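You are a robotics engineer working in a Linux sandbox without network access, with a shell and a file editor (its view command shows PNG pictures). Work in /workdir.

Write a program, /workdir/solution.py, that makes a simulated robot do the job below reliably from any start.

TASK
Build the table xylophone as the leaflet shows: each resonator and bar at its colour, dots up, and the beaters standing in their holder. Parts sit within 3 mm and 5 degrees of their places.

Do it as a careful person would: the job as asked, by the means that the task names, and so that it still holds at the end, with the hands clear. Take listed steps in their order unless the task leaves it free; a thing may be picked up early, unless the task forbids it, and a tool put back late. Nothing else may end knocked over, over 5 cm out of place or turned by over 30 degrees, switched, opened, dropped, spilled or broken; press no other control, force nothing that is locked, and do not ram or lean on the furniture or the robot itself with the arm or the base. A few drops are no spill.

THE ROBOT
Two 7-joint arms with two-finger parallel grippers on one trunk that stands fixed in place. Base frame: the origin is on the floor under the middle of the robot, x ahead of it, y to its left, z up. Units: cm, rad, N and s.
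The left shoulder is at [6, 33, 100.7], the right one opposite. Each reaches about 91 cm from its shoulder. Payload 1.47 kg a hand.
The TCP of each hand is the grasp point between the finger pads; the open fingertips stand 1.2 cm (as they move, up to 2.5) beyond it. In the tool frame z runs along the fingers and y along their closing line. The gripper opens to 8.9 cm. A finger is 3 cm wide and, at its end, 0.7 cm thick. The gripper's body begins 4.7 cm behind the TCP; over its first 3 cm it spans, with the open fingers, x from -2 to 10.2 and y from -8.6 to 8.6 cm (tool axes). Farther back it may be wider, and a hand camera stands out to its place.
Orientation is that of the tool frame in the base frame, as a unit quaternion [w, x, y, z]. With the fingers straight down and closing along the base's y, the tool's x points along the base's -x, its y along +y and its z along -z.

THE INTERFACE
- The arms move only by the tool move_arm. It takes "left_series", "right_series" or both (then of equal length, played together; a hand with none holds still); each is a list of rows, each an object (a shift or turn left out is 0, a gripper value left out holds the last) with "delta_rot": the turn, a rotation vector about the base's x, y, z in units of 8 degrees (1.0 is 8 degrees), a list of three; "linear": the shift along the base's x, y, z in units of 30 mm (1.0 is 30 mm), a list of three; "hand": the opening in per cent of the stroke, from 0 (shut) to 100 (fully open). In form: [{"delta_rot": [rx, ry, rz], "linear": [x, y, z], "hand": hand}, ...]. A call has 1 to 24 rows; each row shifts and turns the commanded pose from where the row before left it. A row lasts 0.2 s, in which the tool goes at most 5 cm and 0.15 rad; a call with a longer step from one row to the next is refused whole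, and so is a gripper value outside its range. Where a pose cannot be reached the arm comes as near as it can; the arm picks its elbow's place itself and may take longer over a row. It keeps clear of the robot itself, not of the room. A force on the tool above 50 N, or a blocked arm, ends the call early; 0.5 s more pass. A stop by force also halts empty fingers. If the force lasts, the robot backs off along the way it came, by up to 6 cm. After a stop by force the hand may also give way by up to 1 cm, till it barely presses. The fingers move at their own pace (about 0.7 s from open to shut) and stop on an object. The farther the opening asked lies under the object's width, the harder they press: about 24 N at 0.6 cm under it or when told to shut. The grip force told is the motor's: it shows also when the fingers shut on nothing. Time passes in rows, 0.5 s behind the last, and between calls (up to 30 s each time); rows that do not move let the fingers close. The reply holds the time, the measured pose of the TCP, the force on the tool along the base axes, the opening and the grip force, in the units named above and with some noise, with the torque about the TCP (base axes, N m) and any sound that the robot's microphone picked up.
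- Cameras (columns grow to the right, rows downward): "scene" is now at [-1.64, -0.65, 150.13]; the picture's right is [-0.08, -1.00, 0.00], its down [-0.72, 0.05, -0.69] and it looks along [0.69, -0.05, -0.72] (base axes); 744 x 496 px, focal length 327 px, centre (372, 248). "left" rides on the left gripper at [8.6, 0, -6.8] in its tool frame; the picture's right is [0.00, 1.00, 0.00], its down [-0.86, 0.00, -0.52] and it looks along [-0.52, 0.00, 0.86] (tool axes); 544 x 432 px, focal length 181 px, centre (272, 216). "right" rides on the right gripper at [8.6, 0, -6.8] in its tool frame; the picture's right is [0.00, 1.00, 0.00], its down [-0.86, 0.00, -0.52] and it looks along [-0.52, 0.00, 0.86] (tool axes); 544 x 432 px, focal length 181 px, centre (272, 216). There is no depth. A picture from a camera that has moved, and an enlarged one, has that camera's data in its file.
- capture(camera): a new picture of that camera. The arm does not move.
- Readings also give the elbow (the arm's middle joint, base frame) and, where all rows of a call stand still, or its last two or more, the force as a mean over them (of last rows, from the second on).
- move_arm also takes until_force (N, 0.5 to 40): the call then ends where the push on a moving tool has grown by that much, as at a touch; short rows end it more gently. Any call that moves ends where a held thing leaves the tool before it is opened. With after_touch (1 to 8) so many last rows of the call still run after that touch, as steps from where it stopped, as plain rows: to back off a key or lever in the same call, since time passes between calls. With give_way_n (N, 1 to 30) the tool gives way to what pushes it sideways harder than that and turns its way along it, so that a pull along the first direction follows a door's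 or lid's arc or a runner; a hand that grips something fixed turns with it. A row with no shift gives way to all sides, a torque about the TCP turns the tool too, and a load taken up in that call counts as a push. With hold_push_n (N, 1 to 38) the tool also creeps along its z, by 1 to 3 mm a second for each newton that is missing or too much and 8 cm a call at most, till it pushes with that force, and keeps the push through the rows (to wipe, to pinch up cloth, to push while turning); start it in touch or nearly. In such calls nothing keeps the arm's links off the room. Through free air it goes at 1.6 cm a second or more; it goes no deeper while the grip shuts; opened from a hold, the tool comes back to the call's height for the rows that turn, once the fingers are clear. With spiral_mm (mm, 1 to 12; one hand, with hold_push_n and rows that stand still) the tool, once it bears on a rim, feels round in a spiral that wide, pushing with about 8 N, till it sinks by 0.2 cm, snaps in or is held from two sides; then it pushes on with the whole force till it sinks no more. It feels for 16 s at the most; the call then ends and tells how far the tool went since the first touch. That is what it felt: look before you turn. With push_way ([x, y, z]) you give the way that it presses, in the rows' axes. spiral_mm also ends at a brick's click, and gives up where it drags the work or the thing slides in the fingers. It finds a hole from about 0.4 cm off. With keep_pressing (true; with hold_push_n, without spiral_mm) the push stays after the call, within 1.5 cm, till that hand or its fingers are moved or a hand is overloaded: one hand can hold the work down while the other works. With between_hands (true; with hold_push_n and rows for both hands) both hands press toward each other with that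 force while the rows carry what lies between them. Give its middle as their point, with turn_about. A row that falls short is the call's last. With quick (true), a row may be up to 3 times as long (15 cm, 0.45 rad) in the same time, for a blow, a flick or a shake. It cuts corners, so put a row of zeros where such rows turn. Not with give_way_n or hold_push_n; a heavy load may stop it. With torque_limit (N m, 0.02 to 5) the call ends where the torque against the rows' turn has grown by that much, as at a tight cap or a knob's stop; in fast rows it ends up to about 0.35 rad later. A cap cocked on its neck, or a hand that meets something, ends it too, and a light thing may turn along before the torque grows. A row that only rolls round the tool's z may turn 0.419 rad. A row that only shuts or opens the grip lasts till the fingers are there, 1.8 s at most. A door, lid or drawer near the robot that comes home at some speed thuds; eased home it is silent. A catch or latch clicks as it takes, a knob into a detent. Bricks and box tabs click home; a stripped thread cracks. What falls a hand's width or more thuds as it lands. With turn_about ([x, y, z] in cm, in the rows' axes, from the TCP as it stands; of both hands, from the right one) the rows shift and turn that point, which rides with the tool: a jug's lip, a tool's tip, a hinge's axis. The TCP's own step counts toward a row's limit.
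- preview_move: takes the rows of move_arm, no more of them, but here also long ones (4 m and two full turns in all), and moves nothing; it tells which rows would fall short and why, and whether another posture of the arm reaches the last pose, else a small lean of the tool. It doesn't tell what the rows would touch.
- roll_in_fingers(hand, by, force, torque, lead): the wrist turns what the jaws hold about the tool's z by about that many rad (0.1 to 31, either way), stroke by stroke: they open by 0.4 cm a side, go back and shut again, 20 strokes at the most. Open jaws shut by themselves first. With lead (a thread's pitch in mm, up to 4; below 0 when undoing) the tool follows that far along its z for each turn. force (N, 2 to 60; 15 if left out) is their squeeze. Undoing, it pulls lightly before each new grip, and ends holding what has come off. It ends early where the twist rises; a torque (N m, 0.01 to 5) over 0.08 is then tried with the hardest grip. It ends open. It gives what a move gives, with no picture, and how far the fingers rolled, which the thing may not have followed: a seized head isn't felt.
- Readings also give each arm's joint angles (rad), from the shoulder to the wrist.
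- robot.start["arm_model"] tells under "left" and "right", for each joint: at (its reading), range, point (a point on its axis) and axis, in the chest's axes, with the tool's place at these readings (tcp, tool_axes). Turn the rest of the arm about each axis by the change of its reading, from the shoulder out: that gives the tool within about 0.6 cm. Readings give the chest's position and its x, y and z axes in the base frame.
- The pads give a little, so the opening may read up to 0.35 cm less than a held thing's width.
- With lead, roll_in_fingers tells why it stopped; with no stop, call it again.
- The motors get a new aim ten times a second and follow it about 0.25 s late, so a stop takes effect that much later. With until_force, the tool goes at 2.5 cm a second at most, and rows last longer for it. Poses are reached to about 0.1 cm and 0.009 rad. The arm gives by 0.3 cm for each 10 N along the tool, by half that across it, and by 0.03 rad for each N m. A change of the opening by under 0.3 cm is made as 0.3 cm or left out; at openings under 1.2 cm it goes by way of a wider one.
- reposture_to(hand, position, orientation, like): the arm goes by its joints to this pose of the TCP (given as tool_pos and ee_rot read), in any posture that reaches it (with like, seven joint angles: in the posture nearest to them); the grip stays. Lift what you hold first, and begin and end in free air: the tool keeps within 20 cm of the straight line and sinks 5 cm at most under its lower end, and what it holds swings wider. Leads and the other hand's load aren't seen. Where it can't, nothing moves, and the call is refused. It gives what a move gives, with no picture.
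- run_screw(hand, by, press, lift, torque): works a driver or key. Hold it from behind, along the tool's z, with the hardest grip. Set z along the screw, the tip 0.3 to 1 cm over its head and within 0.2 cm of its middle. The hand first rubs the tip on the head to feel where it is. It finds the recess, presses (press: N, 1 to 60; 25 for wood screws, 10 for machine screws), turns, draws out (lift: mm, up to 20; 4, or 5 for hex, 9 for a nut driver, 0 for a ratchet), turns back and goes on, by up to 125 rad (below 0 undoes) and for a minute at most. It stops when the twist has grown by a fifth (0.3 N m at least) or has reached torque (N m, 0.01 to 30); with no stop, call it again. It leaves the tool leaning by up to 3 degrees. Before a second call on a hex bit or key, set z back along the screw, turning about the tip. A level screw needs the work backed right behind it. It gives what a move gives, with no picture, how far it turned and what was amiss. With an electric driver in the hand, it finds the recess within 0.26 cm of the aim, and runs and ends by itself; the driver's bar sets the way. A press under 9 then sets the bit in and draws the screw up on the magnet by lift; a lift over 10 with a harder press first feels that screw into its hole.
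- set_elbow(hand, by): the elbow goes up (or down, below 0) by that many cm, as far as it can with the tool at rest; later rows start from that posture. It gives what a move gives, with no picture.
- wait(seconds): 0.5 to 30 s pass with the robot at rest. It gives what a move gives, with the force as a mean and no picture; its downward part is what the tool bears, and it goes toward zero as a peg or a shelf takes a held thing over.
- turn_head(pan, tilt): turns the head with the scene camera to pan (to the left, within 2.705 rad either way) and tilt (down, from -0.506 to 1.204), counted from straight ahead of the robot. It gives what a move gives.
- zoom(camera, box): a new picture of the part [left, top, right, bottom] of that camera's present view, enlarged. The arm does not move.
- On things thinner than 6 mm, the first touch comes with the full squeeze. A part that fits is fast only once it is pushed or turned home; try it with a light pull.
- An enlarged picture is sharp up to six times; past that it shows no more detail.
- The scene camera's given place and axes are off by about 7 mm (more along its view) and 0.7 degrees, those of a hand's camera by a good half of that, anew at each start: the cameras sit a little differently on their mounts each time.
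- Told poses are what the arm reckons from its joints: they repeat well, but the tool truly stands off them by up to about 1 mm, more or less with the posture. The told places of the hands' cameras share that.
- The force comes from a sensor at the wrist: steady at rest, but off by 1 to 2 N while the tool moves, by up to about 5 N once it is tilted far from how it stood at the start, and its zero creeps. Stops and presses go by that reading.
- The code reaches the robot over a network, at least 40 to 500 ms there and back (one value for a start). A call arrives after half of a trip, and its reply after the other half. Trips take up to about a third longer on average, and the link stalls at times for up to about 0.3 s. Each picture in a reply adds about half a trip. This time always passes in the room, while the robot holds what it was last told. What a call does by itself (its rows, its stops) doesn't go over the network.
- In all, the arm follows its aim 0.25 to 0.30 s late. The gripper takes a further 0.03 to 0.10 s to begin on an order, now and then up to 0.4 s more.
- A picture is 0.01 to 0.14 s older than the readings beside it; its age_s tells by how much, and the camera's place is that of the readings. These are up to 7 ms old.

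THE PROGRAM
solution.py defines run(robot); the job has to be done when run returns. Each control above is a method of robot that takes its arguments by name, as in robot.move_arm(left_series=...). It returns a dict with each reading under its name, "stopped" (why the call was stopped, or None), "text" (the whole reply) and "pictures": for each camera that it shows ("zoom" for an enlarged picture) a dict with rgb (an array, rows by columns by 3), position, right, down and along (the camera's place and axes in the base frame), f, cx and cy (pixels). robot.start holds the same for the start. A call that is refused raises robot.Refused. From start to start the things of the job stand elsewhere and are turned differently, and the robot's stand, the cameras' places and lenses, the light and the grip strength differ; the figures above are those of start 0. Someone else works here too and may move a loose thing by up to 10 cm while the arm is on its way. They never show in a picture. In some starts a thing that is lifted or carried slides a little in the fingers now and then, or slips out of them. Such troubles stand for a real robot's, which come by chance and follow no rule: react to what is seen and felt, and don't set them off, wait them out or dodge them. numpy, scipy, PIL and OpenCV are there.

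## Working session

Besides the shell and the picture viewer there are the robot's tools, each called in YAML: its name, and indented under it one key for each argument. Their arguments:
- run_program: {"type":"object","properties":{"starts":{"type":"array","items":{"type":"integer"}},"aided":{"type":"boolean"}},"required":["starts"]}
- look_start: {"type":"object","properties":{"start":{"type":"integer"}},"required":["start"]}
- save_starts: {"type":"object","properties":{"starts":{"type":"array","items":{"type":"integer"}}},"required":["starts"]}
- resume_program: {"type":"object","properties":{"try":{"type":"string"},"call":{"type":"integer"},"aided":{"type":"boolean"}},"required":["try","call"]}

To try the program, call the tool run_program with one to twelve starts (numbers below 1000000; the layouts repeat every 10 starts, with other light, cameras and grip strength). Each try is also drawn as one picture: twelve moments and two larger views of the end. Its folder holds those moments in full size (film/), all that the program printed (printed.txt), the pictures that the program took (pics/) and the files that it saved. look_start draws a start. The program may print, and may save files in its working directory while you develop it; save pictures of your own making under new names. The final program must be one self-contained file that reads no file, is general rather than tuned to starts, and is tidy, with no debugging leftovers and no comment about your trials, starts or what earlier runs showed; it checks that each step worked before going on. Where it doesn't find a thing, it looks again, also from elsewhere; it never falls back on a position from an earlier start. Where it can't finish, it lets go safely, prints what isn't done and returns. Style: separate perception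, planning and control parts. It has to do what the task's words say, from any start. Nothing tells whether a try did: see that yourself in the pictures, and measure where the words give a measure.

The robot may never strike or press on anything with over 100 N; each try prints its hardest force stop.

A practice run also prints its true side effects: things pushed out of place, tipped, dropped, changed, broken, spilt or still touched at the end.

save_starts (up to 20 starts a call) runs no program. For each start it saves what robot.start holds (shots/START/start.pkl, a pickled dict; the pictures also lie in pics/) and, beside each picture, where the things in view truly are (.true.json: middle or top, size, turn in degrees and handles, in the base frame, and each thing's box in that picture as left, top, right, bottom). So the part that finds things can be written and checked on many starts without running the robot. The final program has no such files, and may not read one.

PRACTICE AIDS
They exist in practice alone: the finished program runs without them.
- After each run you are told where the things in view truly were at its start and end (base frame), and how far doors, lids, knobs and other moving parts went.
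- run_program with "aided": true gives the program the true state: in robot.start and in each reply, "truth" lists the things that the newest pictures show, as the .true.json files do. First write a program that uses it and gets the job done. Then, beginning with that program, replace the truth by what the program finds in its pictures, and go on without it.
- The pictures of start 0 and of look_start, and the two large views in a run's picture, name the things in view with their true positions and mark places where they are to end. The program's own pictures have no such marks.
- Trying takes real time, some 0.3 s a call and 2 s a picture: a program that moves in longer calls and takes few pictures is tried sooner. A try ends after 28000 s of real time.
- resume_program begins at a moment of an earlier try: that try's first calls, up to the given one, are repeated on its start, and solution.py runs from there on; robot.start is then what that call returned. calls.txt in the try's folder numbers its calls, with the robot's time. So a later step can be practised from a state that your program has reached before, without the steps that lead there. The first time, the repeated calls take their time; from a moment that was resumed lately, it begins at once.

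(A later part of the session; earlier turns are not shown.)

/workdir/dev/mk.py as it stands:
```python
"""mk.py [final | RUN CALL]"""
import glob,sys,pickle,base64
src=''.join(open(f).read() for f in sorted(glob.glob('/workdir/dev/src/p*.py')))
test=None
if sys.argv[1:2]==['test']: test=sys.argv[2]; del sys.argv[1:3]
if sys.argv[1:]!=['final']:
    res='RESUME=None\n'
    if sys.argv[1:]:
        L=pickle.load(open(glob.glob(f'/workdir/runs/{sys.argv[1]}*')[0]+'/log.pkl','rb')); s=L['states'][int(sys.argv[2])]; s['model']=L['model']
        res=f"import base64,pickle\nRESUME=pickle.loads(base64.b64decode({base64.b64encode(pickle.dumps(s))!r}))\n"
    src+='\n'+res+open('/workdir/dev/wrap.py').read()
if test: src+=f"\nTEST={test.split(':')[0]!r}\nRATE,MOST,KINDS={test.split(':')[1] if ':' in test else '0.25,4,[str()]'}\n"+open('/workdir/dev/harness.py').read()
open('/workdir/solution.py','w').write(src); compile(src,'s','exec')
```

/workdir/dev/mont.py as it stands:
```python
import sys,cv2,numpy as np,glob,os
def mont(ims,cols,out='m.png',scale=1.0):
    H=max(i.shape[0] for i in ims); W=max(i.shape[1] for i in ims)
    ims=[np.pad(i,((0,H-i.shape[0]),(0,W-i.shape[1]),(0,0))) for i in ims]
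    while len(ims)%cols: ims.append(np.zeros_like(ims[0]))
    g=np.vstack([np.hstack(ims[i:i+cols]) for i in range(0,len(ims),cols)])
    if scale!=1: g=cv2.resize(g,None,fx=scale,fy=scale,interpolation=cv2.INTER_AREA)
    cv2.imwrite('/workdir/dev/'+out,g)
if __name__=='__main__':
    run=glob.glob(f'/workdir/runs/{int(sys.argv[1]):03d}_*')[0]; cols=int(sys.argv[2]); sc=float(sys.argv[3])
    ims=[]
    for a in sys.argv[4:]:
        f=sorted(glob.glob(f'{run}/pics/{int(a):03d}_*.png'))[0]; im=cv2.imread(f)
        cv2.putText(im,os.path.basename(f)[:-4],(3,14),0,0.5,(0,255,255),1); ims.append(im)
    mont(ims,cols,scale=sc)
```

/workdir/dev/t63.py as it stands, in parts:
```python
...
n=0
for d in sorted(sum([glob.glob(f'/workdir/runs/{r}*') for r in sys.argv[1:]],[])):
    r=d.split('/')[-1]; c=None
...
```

run_program:
  starts: [71,74,79,86,73,75]

```text
start 71: the program ran to its end; ended at 1072 s after 578 calls; force stops 0; side effects: none; picture: runs/035_start71/film.png
truly, at the start (base frame, cm): xylophone frame middle [82.3, 0.8, 79.4], turned -92.0 degrees; pin rail middle [54.9, 1.2, 76.0], turned -88.0 degrees; pin rail middle [59.8, -0.3, 76.0], turned -93.0 degrees; red resonator middle [59.1, -32.1, 78.1], turned 69.0 degrees; red dot bar middle [74.0, 26.7, 74.7], turned -91.0 degrees; orange resonator middle [55.2, 31.7, 77.6], turned 94.0 degrees; orange dot bar middle [74.2, -38.2, 74.7], turned -98.0 degrees; yellow resonator middle [53.8, -44.4, 77.2], turned 98.0 degrees; yellow dot bar middle [75.9, 38.4, 74.7], turned -96.0 degrees; green resonator middle [58.2, 46.2, 77.1], turned 126.0 degrees; green dot bar middle [79.3, -25.8, 74.7], turned -94.0 degrees; teal resonator middle [65.1, -26.8, 76.7], turned 73.0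 degrees; teal dot bar middle [76.4, -49.0, 74.7], turned -63.0 degrees; blue resonator middle [62.1, 33.8, 76.4], turned 55.0 degrees; blue dot bar middle [76.1, 32.0, 74.7], turned -90.0 degrees; purple resonator middle [57.0, -38.5, 76.2], turned 109.0 degrees
truly, at the end (base frame, cm): xylophone frame middle [82.3, 0.8, 79.4], turned -92.0 degrees; pin rail middle [87.1, 2.5, 85.4], turned -96.0 degrees; pin rail middle [77.6, 2.9, 85.4], turned -89.0 degrees; red resonator middle [82.9, 17.4, 80.7], turned 88.0 degrees; red dot bar middle [82.9, 17.4, 86.2], turned -93.0 degrees; orange resonator middle [82.8, 13.2, 81.2], turned 88.0 degrees; orange dot bar middle [82.7, 13.3, 86.2], turned -92.0 degrees; yellow resonator middle [82.6, 8.9, 81.6], turned 139.0 degrees; yellow dot bar middle [82.6, 9.0, 86.2], turned -93.0 degrees; green resonator middle [82.4, 4.7, 81.7], turned 102.0 degrees; green dot bar middle [82.4, 4.8, 86.2], turned -92.0 degrees; teal resonator middle [82.1, 0.6, 82.1], turned 90.0 degrees; teal dot bar middle [82.3, 0.6, 86.2], turned -92.0 degrees; blue resonator middle [82.1, -3.7, 82.4], turned 41.0 degrees; blue dot bar middle [82.2, -3.5, 86.2], turned -92.0 degrees; purple dot bar middle [81.8, -7.6, 86.2], turned -92.0 degrees
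COCKED purple bar 0.1700000000000017 [85.97 -8.   85.6 ]
Trying again: the purple bar isn't in its seat.
The xylophone is built.

start 74: the program ran to its end; ended at 1094 s after 590 calls; force stops 0; side effects: none; picture: runs/035_start74/film.png
truly, at the start (base frame, cm): xylophone frame middle [83.5, 0.2, 79.4], turned -91.0 degrees; pin rail middle [54.2, -10.5, 76.0], turned -89.0 degrees; pin rail middle [60.0, 0.9, 76.0], turned -86.0 degrees; red resonator middle [57.8, -32.8, 78.1], turned 89.0 degrees; red dot bar middle [75.0, 25.9, 74.7], turned -92.0 degrees; orange resonator middle [52.7, 26.6, 77.6], turned 96.0 degrees; orange dot bar middle [73.2, -39.0, 74.7], turned -87.0 degrees; yellow resonator middle [53.4, -45.1, 77.2], turned 85.0 degrees; yellow dot bar middle [79.2, 39.1, 74.7], turned -90.0 degrees; green resonator middle [53.0, 41.0, 77.1], turned 95.0 degrees; green dot bar middle [73.2, -26.5, 74.7], turned -93.0 degrees; teal resonator middle [59.6, -22.0, 76.7], turned 102.0 degrees; teal dot bar middle [70.7, -47.4, 74.7], turned -75.0 degrees; blue resonator middle [60.4, 33.9, 76.4], turned 74.0 degrees; blue dot bar middle [73.1, 31.4, 74.7], turned -92.0 degrees; purple resonator middle [58.7, -42.3, 76.2], turned 83.0 degrees
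truly, at the end (base frame, cm): xylophone frame middle [83.5, 0.2, 79.4], turned -91.0 degrees; pin rail middle [88.2, 1.9, 85.4], turned -94.0 degrees; pin rail middle [78.7, 2.1, 85.4], turned -88.0 degrees; red resonator middle [83.8, 16.6, 80.7], turned 119.0 degrees; red dot bar middle [83.8, 16.7, 86.2], turned -91.0 degrees; orange resonator middle [83.6, 12.4, 81.2], turned 98.0 degrees; orange dot bar middle [83.8, 12.5, 86.2], turned -92.0 degrees; yellow resonator middle [83.6, 8.2, 81.6], turned 134.0 degrees; yellow dot bar middle [83.7, 8.5, 86.2], turned -91.0 degrees; green resonator middle [83.4, 4.2, 81.7], turned 57.0 degrees; green dot bar middle [83.4, 4.2, 86.2], turned -92.0 degrees; teal resonator middle [83.4, -0.1, 82.1], turned 107.0 degrees; teal dot bar middle [83.3, 0.0, 86.2], turned -91.0 degrees; blue resonator middle [83.3, -4.2, 82.4], turned 46.0 degrees; blue dot bar middle [83.4, -4.1, 86.2], turned -91.0 degrees; purple dot bar middle [83.2, -8.3, 86.2], turned -91.0 degrees
Trying again: things aren't where they were.
COCKED orange bar 0.4399999999999977 [78.4  12.62 85.32]
COCKED blue bar 0.3500000000000085 [87.8  -4.23 85.43]
Trying again: the blue bar isn't in its seat.
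The xylophone is built.

start 79: the program ran to its end; ended at 941 s after 573 calls; force stops 0; side effects: none; picture: runs/035_start79/film.png
truly, at the start (base frame, cm): xylophone frame middle [82.7, 0.5, 79.4], turned -80.0 degrees; pin rail middle [53.9, 0.5, 76.0], turned -83.0 degrees; pin rail middle [60.4, -3.9, 76.0], turned -91.0 degrees; red resonator middle [56.9, -31.4, 78.1], turned 105.0 degrees; red dot bar middle [75.0, 25.9, 74.7], turned -90.0 degrees; orange resonator middle [56.5, 33.0, 77.6], turned 82.0 degrees; orange dot bar middle [74.2, -38.6, 74.7], turned -85.0 degrees; yellow resonator middle [54.2, -44.8, 77.2], turned 79.0 degrees; yellow dot bar middle [76.0, 38.2, 74.7], turned -93.0 degrees; green resonator middle [63.0, 31.0, 77.1], turned 91.0 degrees; green dot bar middle [73.7, -26.1, 74.7], turned -84.0 degrees; teal resonator middle [54.5, -22.7, 76.7], turned 70.0 degrees; teal dot bar middle [73.6, -48.2, 74.7], turned -82.0 degrees; blue resonator middle [53.3, 39.3, 76.4], turned 93.0 degrees; blue dot bar middle [75.9, 32.0, 74.7], turned -86.0 degrees; purple resonator middle [53.5, -37.8, 76.2], turned 115.0 degrees
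truly, at the end (base frame, cm): xylophone frame middle [82.7, 0.5, 79.4], turned -80.0 degrees; pin rail middle [87.0, 3.1, 85.4], turned -83.0 degrees; pin rail middle [77.7, 1.5, 85.4], turned -77.0 degrees; red resonator middle [79.9, 16.8, 80.7], turned 127.0 degrees; red dot bar middle [79.9, 16.8, 86.2], turned -81.0 degrees; orange resonator middle [80.6, 12.6, 81.2], turned 57.0 degrees; orange dot bar middle [80.5, 12.7, 86.2], turned -80.0 degrees; yellow resonator middle [81.3, 8.5, 81.6], turned 128.0 degrees; yellow dot bar middle [81.2, 8.5, 86.2], turned -80.0 degrees; green resonator middle [82.1, 4.3, 81.7], turned 65.0 degrees; green dot bar middle [81.9, 4.4, 86.2], turned -80.0 degrees; teal resonator middle [82.8, 0.2, 82.1], turned 77.0 degrees; teal dot bar middle [82.6, 0.3, 86.2], turned -80.0 degrees; blue resonator middle [83.5, -3.9, 82.4], turned 67.0 degrees; blue dot bar middle [83.4, -3.8, 86.2], turned -80.0 degrees; purple resonator middle [84.2, -8.1, 82.6], turned 148.0 degrees
COCKED green bar -0.010000000000005116 [86.72  5.23 85.48]
COCKED teal bar 0.06999999999999318 [78.11 -0.52 85.49]
Trying again: the teal bar isn't in its seat.
The xylophone is built.

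start 86: the program ran to its end; ended at 986 s after 593 calls; force stops 0; side effects: none; picture: runs/035_start86/film.png
truly, at the start (base frame, cm): xylophone frame middle [78.8, -0.6, 79.4], turned -88.0 degrees; pin rail middle [56.4, 2.7, 76.0], turned -89.0 degrees; pin rail middle [61.3, -0.1, 76.0], turned -91.0 degrees; red resonator middle [56.9, -31.1, 78.1], turned 91.0 degrees; red dot bar middle [75.8, 27.1, 74.7], turned -88.0 degrees; orange resonator middle [60.2, 31.4, 77.6], turned 93.0 degrees; orange dot bar middle [76.6, -38.6, 74.7], turned -90.0 degrees; yellow resonator middle [71.1, -53.0, 77.2], turned 75.0 degrees; yellow dot bar middle [75.8, 38.1, 74.7], turned -82.0 degrees; green resonator middle [58.8, 44.5, 77.1], turned 100.0 degrees; green dot bar middle [78.0, -26.4, 74.7], turned -93.0 degrees; teal resonator middle [56.2, -20.4, 76.7], turned 108.0 degrees; teal dot bar middle [77.8, -44.7, 74.7], turned -84.0 degrees; blue resonator middle [61.3, 39.1, 76.4], turned 85.0 degrees; blue dot bar middle [75.0, 32.1, 74.7], turned -90.0 degrees; purple resonator middle [65.1, -45.1, 76.2], turned 78.0 degrees
truly, at the end (base frame, cm): xylophone frame middle [78.8, -0.6, 79.4], turned -88.0 degrees; pin rail middle [74.0, 1.2, 85.4], turned -85.0 degrees; pin rail middle [83.5, 1.5, 85.4], turned -91.0 degrees; red resonator middle [78.3, 16.0, 80.7], turned 126.0 degrees; red dot bar middle [78.2, 16.0, 86.2], turned -89.0 degrees; orange resonator middle [78.5, 11.7, 81.2], turned 88.0 degrees; orange dot bar middle [78.3, 11.9, 86.2], turned -89.0 degrees; yellow resonator middle [78.5, 7.6, 81.6], turned 124.0 degrees; yellow dot bar middle [78.5, 7.7, 86.2], turned -88.0 degrees; green resonator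 middle [78.6, 3.4, 81.7], turned 80.0 degrees; green dot bar middle [78.6, 3.5, 86.2], turned -88.0 degrees; teal resonator middle [78.8, -0.8, 82.1], turned 122.0 degrees; teal dot bar middle [78.8, -0.7, 86.2], turned -88.0 degrees; blue resonator middle [79.0, -5.0, 82.4], turned 56.0 degrees; blue dot bar middle [78.9, -4.9, 86.2], turned -88.0 degrees; purple resonator middle [79.0, -9.1, 82.6], turned 116.0 degrees
Trying again: things aren't where they were.
COCKED pink bar -0.04000000000000625 [ 83.17 -13.    85.65]
The xylophone is built.

start 73: the program ran to its end; ended at 1174 s after 687 calls; force stops 0; side effects: none; picture: runs/035_start73/film.png
truly, at the start (base frame, cm): xylophone frame middle [78.9, -0.8, 79.4], turned -85.0 degrees; pin rail middle [56.2, 0.0, 76.0], turned -89.0 degrees; pin rail middle [60.4, 0.0, 76.0], turned -88.0 degrees; red resonator middle [57.8, -32.7, 78.1], turned 76.0 degrees; red dot bar middle [73.1, 26.6, 74.7], turned -94.0 degrees; orange resonator middle [67.0, 33.4, 77.6], turned 94.0 degrees; orange dot bar middle [77.6, -38.9, 74.7], turned -91.0 degrees; yellow resonator middle [60.1, -48.2, 77.2], turned 114.0 degrees; yellow dot bar middle [72.7, 38.3, 74.7], turned -90.0 degrees; green resonator middle [53.2, 36.8, 77.1], turned 102.0 degrees; green dot bar middle [75.0, -26.4, 74.7], turned -86.0 degrees; teal resonator middle [61.3, -26.3, 76.7], turned 101.0 degrees; teal dot bar middle [75.9, -45.0, 74.7], turned -96.0 degrees; blue resonator middle [57.7, 42.7, 76.4], turned 73.0 degrees; blue dot bar middle [83.5, 33.0, 74.7], turned -89.0 degrees; purple resonator middle [61.8, -39.7, 76.2], turned 61.0 degrees
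truly, at the end (base frame, cm): xylophone frame middle [78.9, -0.8, 79.4], turned -85.0 degrees; pin rail middle [74.0, 0.6, 85.4], turned -82.0 degrees; pin rail middle [83.5, 1.4, 85.4], turned -88.0 degrees; red resonator middle [77.6, 15.7, 80.7], turned 100.0 degrees; red dot bar middle [77.5, 15.7, 86.2], turned -84.0 degrees; orange resonator middle [77.9, 11.5, 81.2], turned 69.0 degrees; orange dot bar middle [77.8, 11.6, 86.2], turned -85.0 degrees; yellow resonator middle [78.2, 7.2, 81.6], turned 159.0 degrees; yellow dot bar middle [78.2, 7.4, 86.2], turned -85.0 degrees; green resonator middle [78.6, 3.1, 81.7], turned 64.0 degrees; green dot bar middle [78.7, 3.2, 86.2], turned -85.0 degrees; teal resonator middle [79.1, -1.0, 82.1], turned 126.0 degrees; teal dot bar middle [79.0, -1.0, 86.2], turned -85.0 degrees; blue resonator middle [79.3, -5.3, 82.4], turned 34.0 degrees; blue dot bar middle [79.3, -5.2, 86.2], turned -85.0 degrees; purple resonator middle [79.8, -9.5, 82.6], turned 91.0 degrees
COCKED orange bar -0.0800000000000125 [72.59 10.9  85.34]
Trying again: the orange bar isn't in its seat.
Trying again: the left arm didn't get through: stopped in row 4 (left hand): the held thing left the tool; the commanded pose is now the measured one.
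COCKED purple bar 0.04000000000000625 [83.91 -8.75 85.71]
Trying again: the purple bar isn't in its seat.
COCKED pink bar 0.20000000000000284 [ 83.97 -12.96  85.5 ]
Trying again: the pink bar isn't in its seat.
The xylophone is built.

start 75: the program ran to its end; ended at 1193 s after 616 calls; force stops 0; side effects: none; picture: runs/035_start75/film.png
truly, at the start (base frame, cm): xylophone frame middle [77.4, -0.8, 79.4], turned -90.0 degrees; pin rail middle [55.1, -0.6, 76.0], turned -87.0 degrees; pin rail middle [61.6, 0.5, 76.0], turned -90.0 degrees; red resonator middle [53.3, -28.4, 78.1], turned 100.0 degrees; red dot bar middle [78.0, 26.3, 74.7], turned -94.0 degrees; orange resonator middle [62.2, 31.6, 77.6], turned 84.0 degrees; orange dot bar middle [77.4, -37.1, 74.7], turned -91.0 degrees; yellow resonator middle [58.5, -48.9, 77.2], turned 89.0 degrees; yellow dot bar middle [82.0, 38.3, 74.7], turned -97.0 degrees; green resonator middle [57.0, 49.1, 77.1], turned 63.0 degrees; green dot bar middle [74.4, -25.9, 74.7], turned -88.0 degrees; teal resonator middle [63.0, -32.6, 76.7], turned 114.0 degrees; teal dot bar middle [73.4, -47.0, 74.7], turned -102.0 degrees; blue resonator middle [53.0, 29.6, 76.4], turned 85.0 degrees; blue dot bar middle [77.4, 32.0, 74.7], turned -90.0 degrees; purple resonator middle [56.0, -38.2, 76.2], turned 90.0 degrees
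truly, at the end (base frame, cm): xylophone frame middle [77.4, -0.8, 79.4], turned -90.0 degrees; pin rail middle [72.6, 1.1, 85.4], turned -87.0 degrees; pin rail middle [82.0, 1.1, 85.4], turned -93.0 degrees; red resonator middle [77.2, 15.7, 80.7], turned 124.0 degrees; red dot bar middle [77.1, 15.8, 86.2], turned -89.0 degrees; orange resonator middle [77.3, 11.5, 81.2], turned 78.0 degrees; orange dot bar middle [77.2, 11.5, 86.2], turned -90.0 degrees; yellow resonator middle [77.2, 7.4, 81.6], turned 121.0 degrees; yellow dot bar middle [77.2, 7.5, 86.2], turned -90.0 degrees; green dot bar middle [77.3, 3.2, 86.2], turned -90.0 degrees; teal dot bar middle [77.2, -0.9, 86.2], turned -90.0 degrees; blue dot bar middle [77.4, -5.1, 86.2], turned -90.0 degrees; purple resonator middle [77.4, -9.4, 82.6], turned 128.0 degrees; purple dot bar middle [77.4, -9.3, 86.2], turned -90.0 degrees; pink resonator middle [77.4, -13.7, 82.8], turned 75.0 degrees; pink dot bar middle [77.4, -13.5, 86.2], turned -89.0 degrees
COCKED red bar 0.010000000000005116 [71.83 15.71 85.09]
COCKED green bar 0.4300000000000068 [82.21  3.15 85.26]
Trying again: the green bar isn't in its seat.
COCKED pink bar 0.1799999999999926 [ 73.42 -13.52  85.44]
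Trying again: the pink bar isn't in its seat.
Trying again: the right arm didn't get through: stopped in row 5 (right hand): the held thing left the tool; the commanded pose is now the measured one.
The xylophone is built.
```

```bash
cd /workdir/runs; for d in 035*; do echo "=== $d"; grep -nE "^(##|--)|STAGE" $d/out.txt | cut -c1-170 | head -30;  grep "seated_pose .* bar" $d/out.txt | tail -8 | grep -o "s0\.[0-9]*\|s1\.00" | tr '\n' ' '; echo; done
```

```text
=== 035_start71
347:== 246 cpu27 beater 1 left c3.1/1.1 STAGE pick [67.94 12.98 77.3 ] az-93.6 p30.8 r-7.5 o2.4 place [62.36 11.89 77.52] az40.0 p30.0 r0.0
372:== 266 cpu29 beater 2 right c2.6/1.1 STAGE pick [ 69.06 -17.56  77.25] az88.6 p42.4 r7.5 o3.2 place [58.23 -3.59 77.47] az40.0 p42.0 r0.0
592:## 422 COCKED purple bar 0.1700000000000017 [85.97 -8.   85.6 ]
598:-- caught purple bar [ 0.3   0.17  1.02 -6.03 10.82 -2.17]
603:-- caught purple bar [ 0.32  0.16  1.02 -5.54 11.   -2.22]
604:## 427 Trying again: the purple bar isn't in its seat.
612:== 434 cpu43 purple bar right c0.8/0.1 STAGE pick [79.76 -7.08 90.19] az-11.7 p45.6 r6.8 o4.5 place [60.59 22.09 77.16] az45.0 p56.0 r0.0
834:## 578 The xylophone is built.
s0.86 s0.90 s0.92 s0.87 s0.87 s0.89 s0.86 s0.70 
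=== 035_start73
368:== 260 cpu30 beater 1 left c2.3/0.6 STAGE pick [65.69 18.76 76.82] az-90.2 p51.9 r-0.0 o3.2 place [ 58.95 -24.03  77.01] az-80.0 p52.0 r0.0
393:== 280 cpu32 beater 2 right c1.3/0.0 STAGE pick [ 65.22 -11.68  76.97] az86.6 p41.9 r0.0 o3.2 place [59.61 11.32 77.15] az60.0 p42.0 r0.0
471:## 339 COCKED orange bar -0.0800000000000125 [72.59 10.9  85.34]
477:-- caught orange bar [-0.2  -0.14  1.32  0.46 -8.6  -1.94]
478:-- caught orange bar [-0.2  -0.14  1.32  0.46 -8.6  -1.94]
483:-- caught orange bar [ -0.23  -0.15   1.56   1.82 -11.4   -1.9 ]
484:-- caught orange bar [ -0.23  -0.15   1.56   1.82 -11.4   -1.9 ]
485:## 344 Trying again: the orange bar isn't in its seat.
493:== 351 cpu36 orange bar left c0.3/0.0 STAGE pick [76.11 11.16 89.66] az4.3 p67.5 r-0.7 o4.5 place [61.3  30.   77.22] az-0.0 p56.0 r0.0
665:## 473 Trying again: the left arm didn't get through: stopped in row 4 (left hand): the held thing left the tool; the commanded pose is now the measured one.
680:-- 487 exam purple bar [72.25 44.93 75.37] z[0. 0. 1.] -> [72.34 44.97 75.54] z[0. 0. 1.]  1s
702:## 503 COCKED purple bar 0.04000000000000625 [83.91 -8.75 85.71]
708:-- caught purple bar [ 0.23  0.22  0.89 -4.71 10.27 -4.99]
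713:-- caught purple bar [ 0.26  0.21  0.89 -6.57 10.02 -4.67]
714:## 508 Trying again: the purple bar isn't in its seat.
722:== 515 cpu49 purple bar right c0.7/0.1 STAGE pick [77.63 -8.75 90.17] az-4.8 p45.8 r6.6 o4.5 place [ 72.3  -42.    77.22] az-0.0 p56.0 r0.0
797:## 570 COCKED pink bar 0.20000000000000284 [ 83.97 -12.96  85.5 ]
803:-- caught pink bar [ 0.21  0.2   1.25 -5.39 11.63 -4.54]
808:-- caught pink bar [ 0.22  0.24  0.96 -6.32 10.72 -4.47]
809:## 575 Trying again: the pink bar isn't in its seat.
817:== 582 cpu55 pink bar right c0.7/0.1 STAGE pick [ 77.96 -13.03  90.21] az-3.8 p44.7 r5.8 o4.5 place [ 74.8  -30.    77.22] az-0.0 p56.0 r0.0
982:## 686 The xylophone is built.
s0.91 s0.92 s0.92 s0.89 s0.85 s0.88 s0.93 s0.88 
=== 035_start74
229:## 163 Trying again: things aren't where they were.
244:-- 177 exam purple resonator [ 58.62 -48.79  78.25] z[ 0. -0.  1.] -> [ 58.42 -48.67  78.41] z[ 0. -0.  1.]  1s
365:== 261 cpu27 beater 1 left c1.9/0.0 STAGE pick [68.22 12.18 76.92] az-73.9 p41.9 r0.0 o3.2 place [61.9  11.5  77.09] az40.0 p42.0 r0.0
391:== 282 cpu29 beater 2 right c1.6/0.0 STAGE pick [ 67.14 -13.15  76.87] az96.7 p42.0 r0.0 o3.2 place [61.9  -0.5  77.09] az40.0 p42.0 r0.0
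499:== 361 cpu36 orange bar right c0.4/0.0 STAGE pick [ 72.03 -39.19  76.99] az3.0 p55.9 r-0.0 o4.5 place [ 61.34 -23.69  77.17] az-15.0 p56.0 r0.0
548:## 398 COCKED orange bar 0.4399999999999977 [78.4  12.62 85.32]
605:## 437 COCKED blue bar 0.3500000000000085 [87.8  -4.23 85.43]
611:-- caught blue bar [ 0.23  0.07  1.23  1.28 11.   -3.76]
616:-- caught blue bar [ 0.25  0.06  1.17  1.14 11.11 -3.77]
617:## 442 Trying again: the blue bar isn't in its seat.
625:== 449 cpu44 blue bar right c0.6/0.1 STAGE pick [81.29 -3.85 90.21] az-4.9 p44.9 r-0.3 o4.5 place [60.59 22.09 77.17] az45.0 p56.0 r0.0
841:## 590 The xylophone is built.
s0.97 s0.92 s0.91 s0.89 s0.87 s0.90 s0.90 s0.81 
=== 035_start75
349:== 245 cpu40 beater 1 right c2.5/1.1 STAGE pick [ 65.38 -18.15  77.33] az82.7 p42.5 r7.5 o3.2 place [57.21 25.17 77.56] az60.0 p42.0 r0.0
373:== 264 cpu41 beater 2 left c2.3/0.6 STAGE pick [65.45 18.7  76.85] az-90.3 p52.0 r-0.0 o1.7 place [ 54.47 -24.75  77.04] az-60.0 p52.0 r0.0
423:## 301 COCKED red bar 0.010000000000005116 [71.83 15.71 85.09]
508:## 360 COCKED green bar 0.4300000000000068 [82.21  3.15 85.26]
514:-- caught green bar [ 0.19 -0.15  1.21  0.38 10.51  2.38]
519:-- caught green bar [ 0.19 -0.16  1.28  1.03 11.35  2.31]
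520:## 365 Trying again: the green bar isn't in its seat.
528:== 372 cpu49 green bar right c0.5/0.0 STAGE pick [76.7   2.91 89.86] az3.6 p44.5 r-1.4 o4.5 place [59.15 17.15 77.25] az45.0 p56.0 r0.0
688:## 486 COCKED pink bar 0.1799999999999926 [ 73.42 -13.52  85.44]
694:-- caught pink bar [ -0.23   0.24   1.15  -1.96 -10.85   3.39]
695:-- caught pink bar [ -0.23   0.24   1.15  -1.96 -10.85   3.39]
700:-- caught pink bar [ -0.24   0.25   1.13  -1.94 -10.98   3.49]
701:-- caught pink bar [ -0.24   0.25   1.13  -1.94 -10.98   3.49]
702:## 491 Trying again: the pink bar isn't in its seat.
710:== 498 cpu60 pink bar right c0.4/0.0 STAGE pick [ 75.69 -13.27  89.45] az2.2 p66.6 r2.4 o4.5 place [ 73.8  -30.    77.25] az-0.0 p56.0 r0.0
745:## 525 Trying again: the right arm didn't get through: stopped in row 5 (right hand): the held thing left the tool; the commanded pose is now the measured one.
760:-- 539 exam pink bar [ 74.83 -29.98  75.41] z[ 0. -0.  1.] -> [ 74.89 -30.03  75.4 ] z[ 0. -0.  1.]  1s
885:## 616 The xylophone is built.
s0.97 s0.91 s0.95 s0.88 s0.92 s0.92 s0.92 s0.89 
=== 035_start79
352:== 249 cpu25 beater 1 left c2.6/0.7 STAGE pick [66.14 11.17 77.32] az-86.5 p30.0 r-0.0 o1.7 place [59.86  5.89 77.51] az40.0 p30.0 r0.0
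378:== 270 cpu26 beater 2 right c1.5/0.0 STAGE pick [ 65.82 -13.55  77.1 ] az90.7 p42.0 r0.0 o3.2 place [ 61.77 -18.27  77.26] az20.0 p42.0 r0.0
520:## 372 COCKED green bar -0.010000000000005116 [86.72  5.23 85.48]
552:## 394 COCKED teal bar 0.06999999999999318 [78.11 -0.52 85.49]
558:-- caught teal bar [ -0.25   0.07   1.13   1.57 -10.97   2.63]
559:-- caught teal bar [ -0.25   0.07   1.13   1.57 -10.97   2.63]
564:-- caught teal bar [ -0.24   0.07   1.19   2.04 -10.1    2.65]
565:-- caught teal bar [ -0.24   0.07   1.19   2.04 -10.1    2.65]
566:## 399 Trying again: the teal bar isn't in its seat.
574:== 406 cpu37 teal bar right c0.7/0.0 STAGE pick [80.98  0.03 89.52] az12.4 p66.3 r0.0 o4.5 place [ 63.84 -41.69  77.34] az-15.0 p56.0 r0.0
831:## 573 The xylophone is built.
s0.93 s0.83 s0.94 s0.93 s0.92 s0.92 s0.87 s0.90 
=== 035_start86
202:## 146 Trying again: things aren't where they were.
217:-- 160 exam blue resonator [53.24 38.72 78.97] z[0. 0. 1.] -> [53.28 38.7  78.54] z[-0.08  0.04  1.  ] LEAN 1s
218:== 160 cpu22 blue resonator left c0.3/0.0 STAGE pick [52.31 38.72 79.98] az0.0 p54.8 r2.2 o5.0 place [ 59.45 -29.35  80.59] az-50.0 p50.0 r0.0
431:== 312 cpu30 beater 1 left c2.2/0.6 STAGE pick [67.06 20.52 76.97] az-88.9 p51.9 r0.0 o3.2 place [ 56.97 -18.75  77.18] az-60.0 p52.0 r0.0
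456:== 332 cpu32 beater 2 right c1.9/0.6 STAGE pick [ 65.67 -16.61  77.24] az89.7 p41.9 r-0.0 o3.2 place [59.43 20.77 77.52] az80.0 p42.0 r0.0
729:## 528 COCKED pink bar -0.04000000000000625 [ 83.17 -13.    85.65]
837:## 593 The xylophone is built.
s0.97 s0.97 s0.92 s0.95 s0.92 s0.85 s0.95 s0.95 
```

View /workdir/runs/035_start71/film.png

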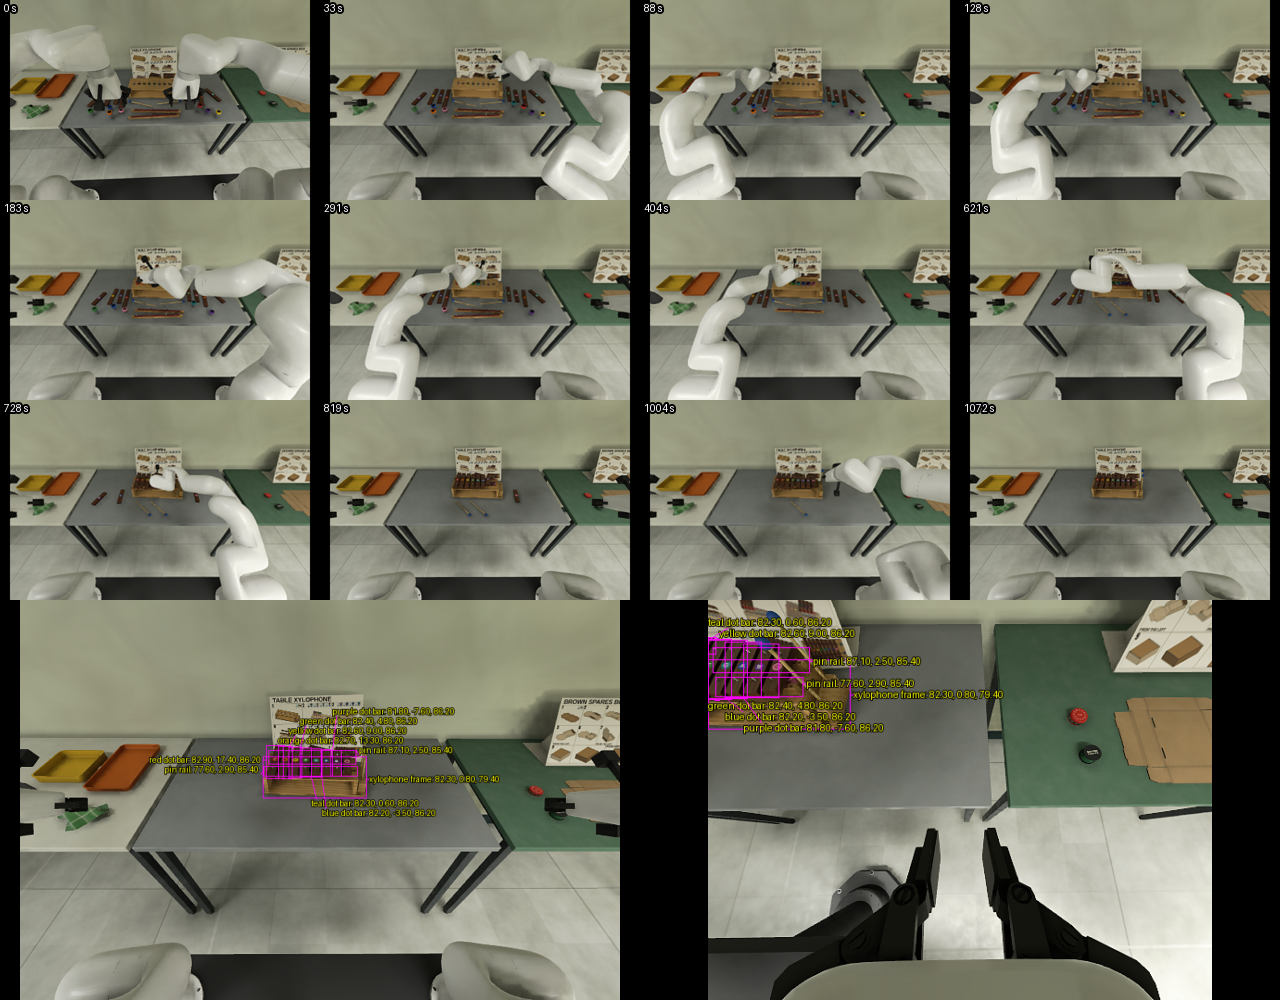

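```bash
cd /workdir/runs; ls 035_start71 035_start71/film; grep "seated_pose pink bar" 035_start71/out.txt
```

```text
035_start71:
calls.txt
film
film.png
log.pkl
out.txt
pics
printed.txt
solution.py

035_start71/film:
00_0s.png
01_33s.png
02_88s.png
03_128s.png
04_183s.png
05_291s.png
06_404s.png
07_621s.png
08_728s.png
09_819s.png
10_1004s.png
11_1072s.png
       seated_pose pink bar [-0.11 -0.11  0.03  0.   -0.01 -0.  ] s0.83 n120
       seated_pose pink bar [-0.07 -0.11  0.    0.01 -0.05  0.18] s0.69 n101
       seated_pose pink bar [-0.07 -0.1   0.    0.01 -0.06  0.61] s0.70 n100
```

```bash
cd /workdir/dev; cat > ends.py <<'EOF'
# last scene close-ups of runs, cropped about the frame
import glob,sys,cv2,json,numpy as np
from mont import mont
ims=[]
for d in sorted(sum([glob.glob(f'/workdir/runs/{r}*') for r in sys.argv[2:]],[])):
    f=sorted(glob.glob(f'{d}/pics/*zoom*.png'),key=lambda p:int(p.split('/')[-1].split('_')[0]))[-1]
    im=cv2.imread(f); h,w=im.shape[:2]; im=im[int(h*.08):int(h*.78),int(w*.24):int(w*.80)].copy()
    im=cv2.resize(im,None,fx=float(sys.argv[1]),fy=float(sys.argv[1]),interpolation=cv2.INTER_CUBIC)
    cv2.putText(im,d.split('/')[-1],(3,14),0,0.5,(0,0,255),1); ims.append(im)
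mont(ims,3 if len(ims)<7 else 4)
EOF
python3 ends.py 1.1 035
```

```text
(no output)
```

View /workdir/dev/m.png

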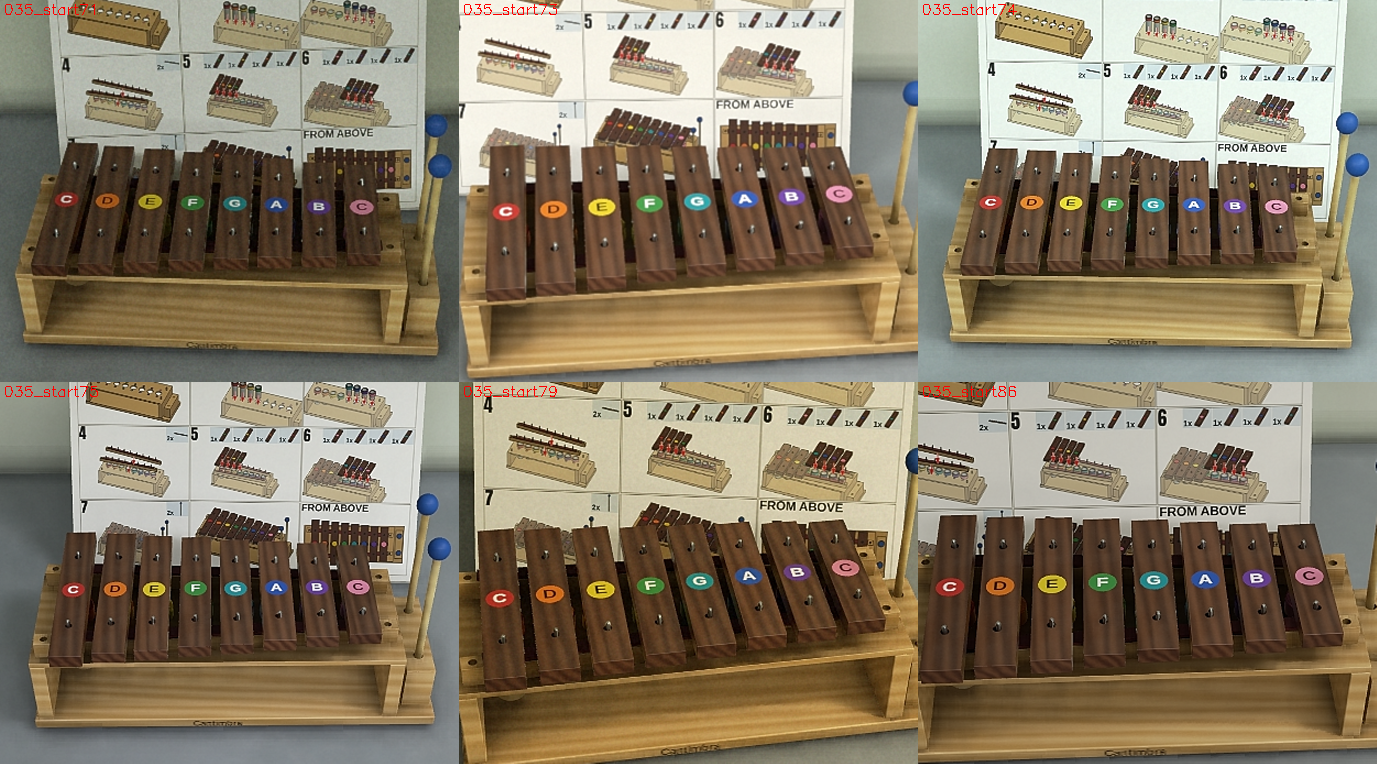

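```bash
cd /workdir/dev; python3 mk.py; cp -r src src_v11; tail -3 ../solution.py | cut -c1-100
```

```text
    except Exception: print(traceback.format_exc())
    log('cpu', round(time.process_time() - _S['t0']), 'calls', _S['calls'])
    pickle.dump(dict(looks=_S['looks'], states=_S.get('states'), exams=_S.get('exams', []), end=snap
```

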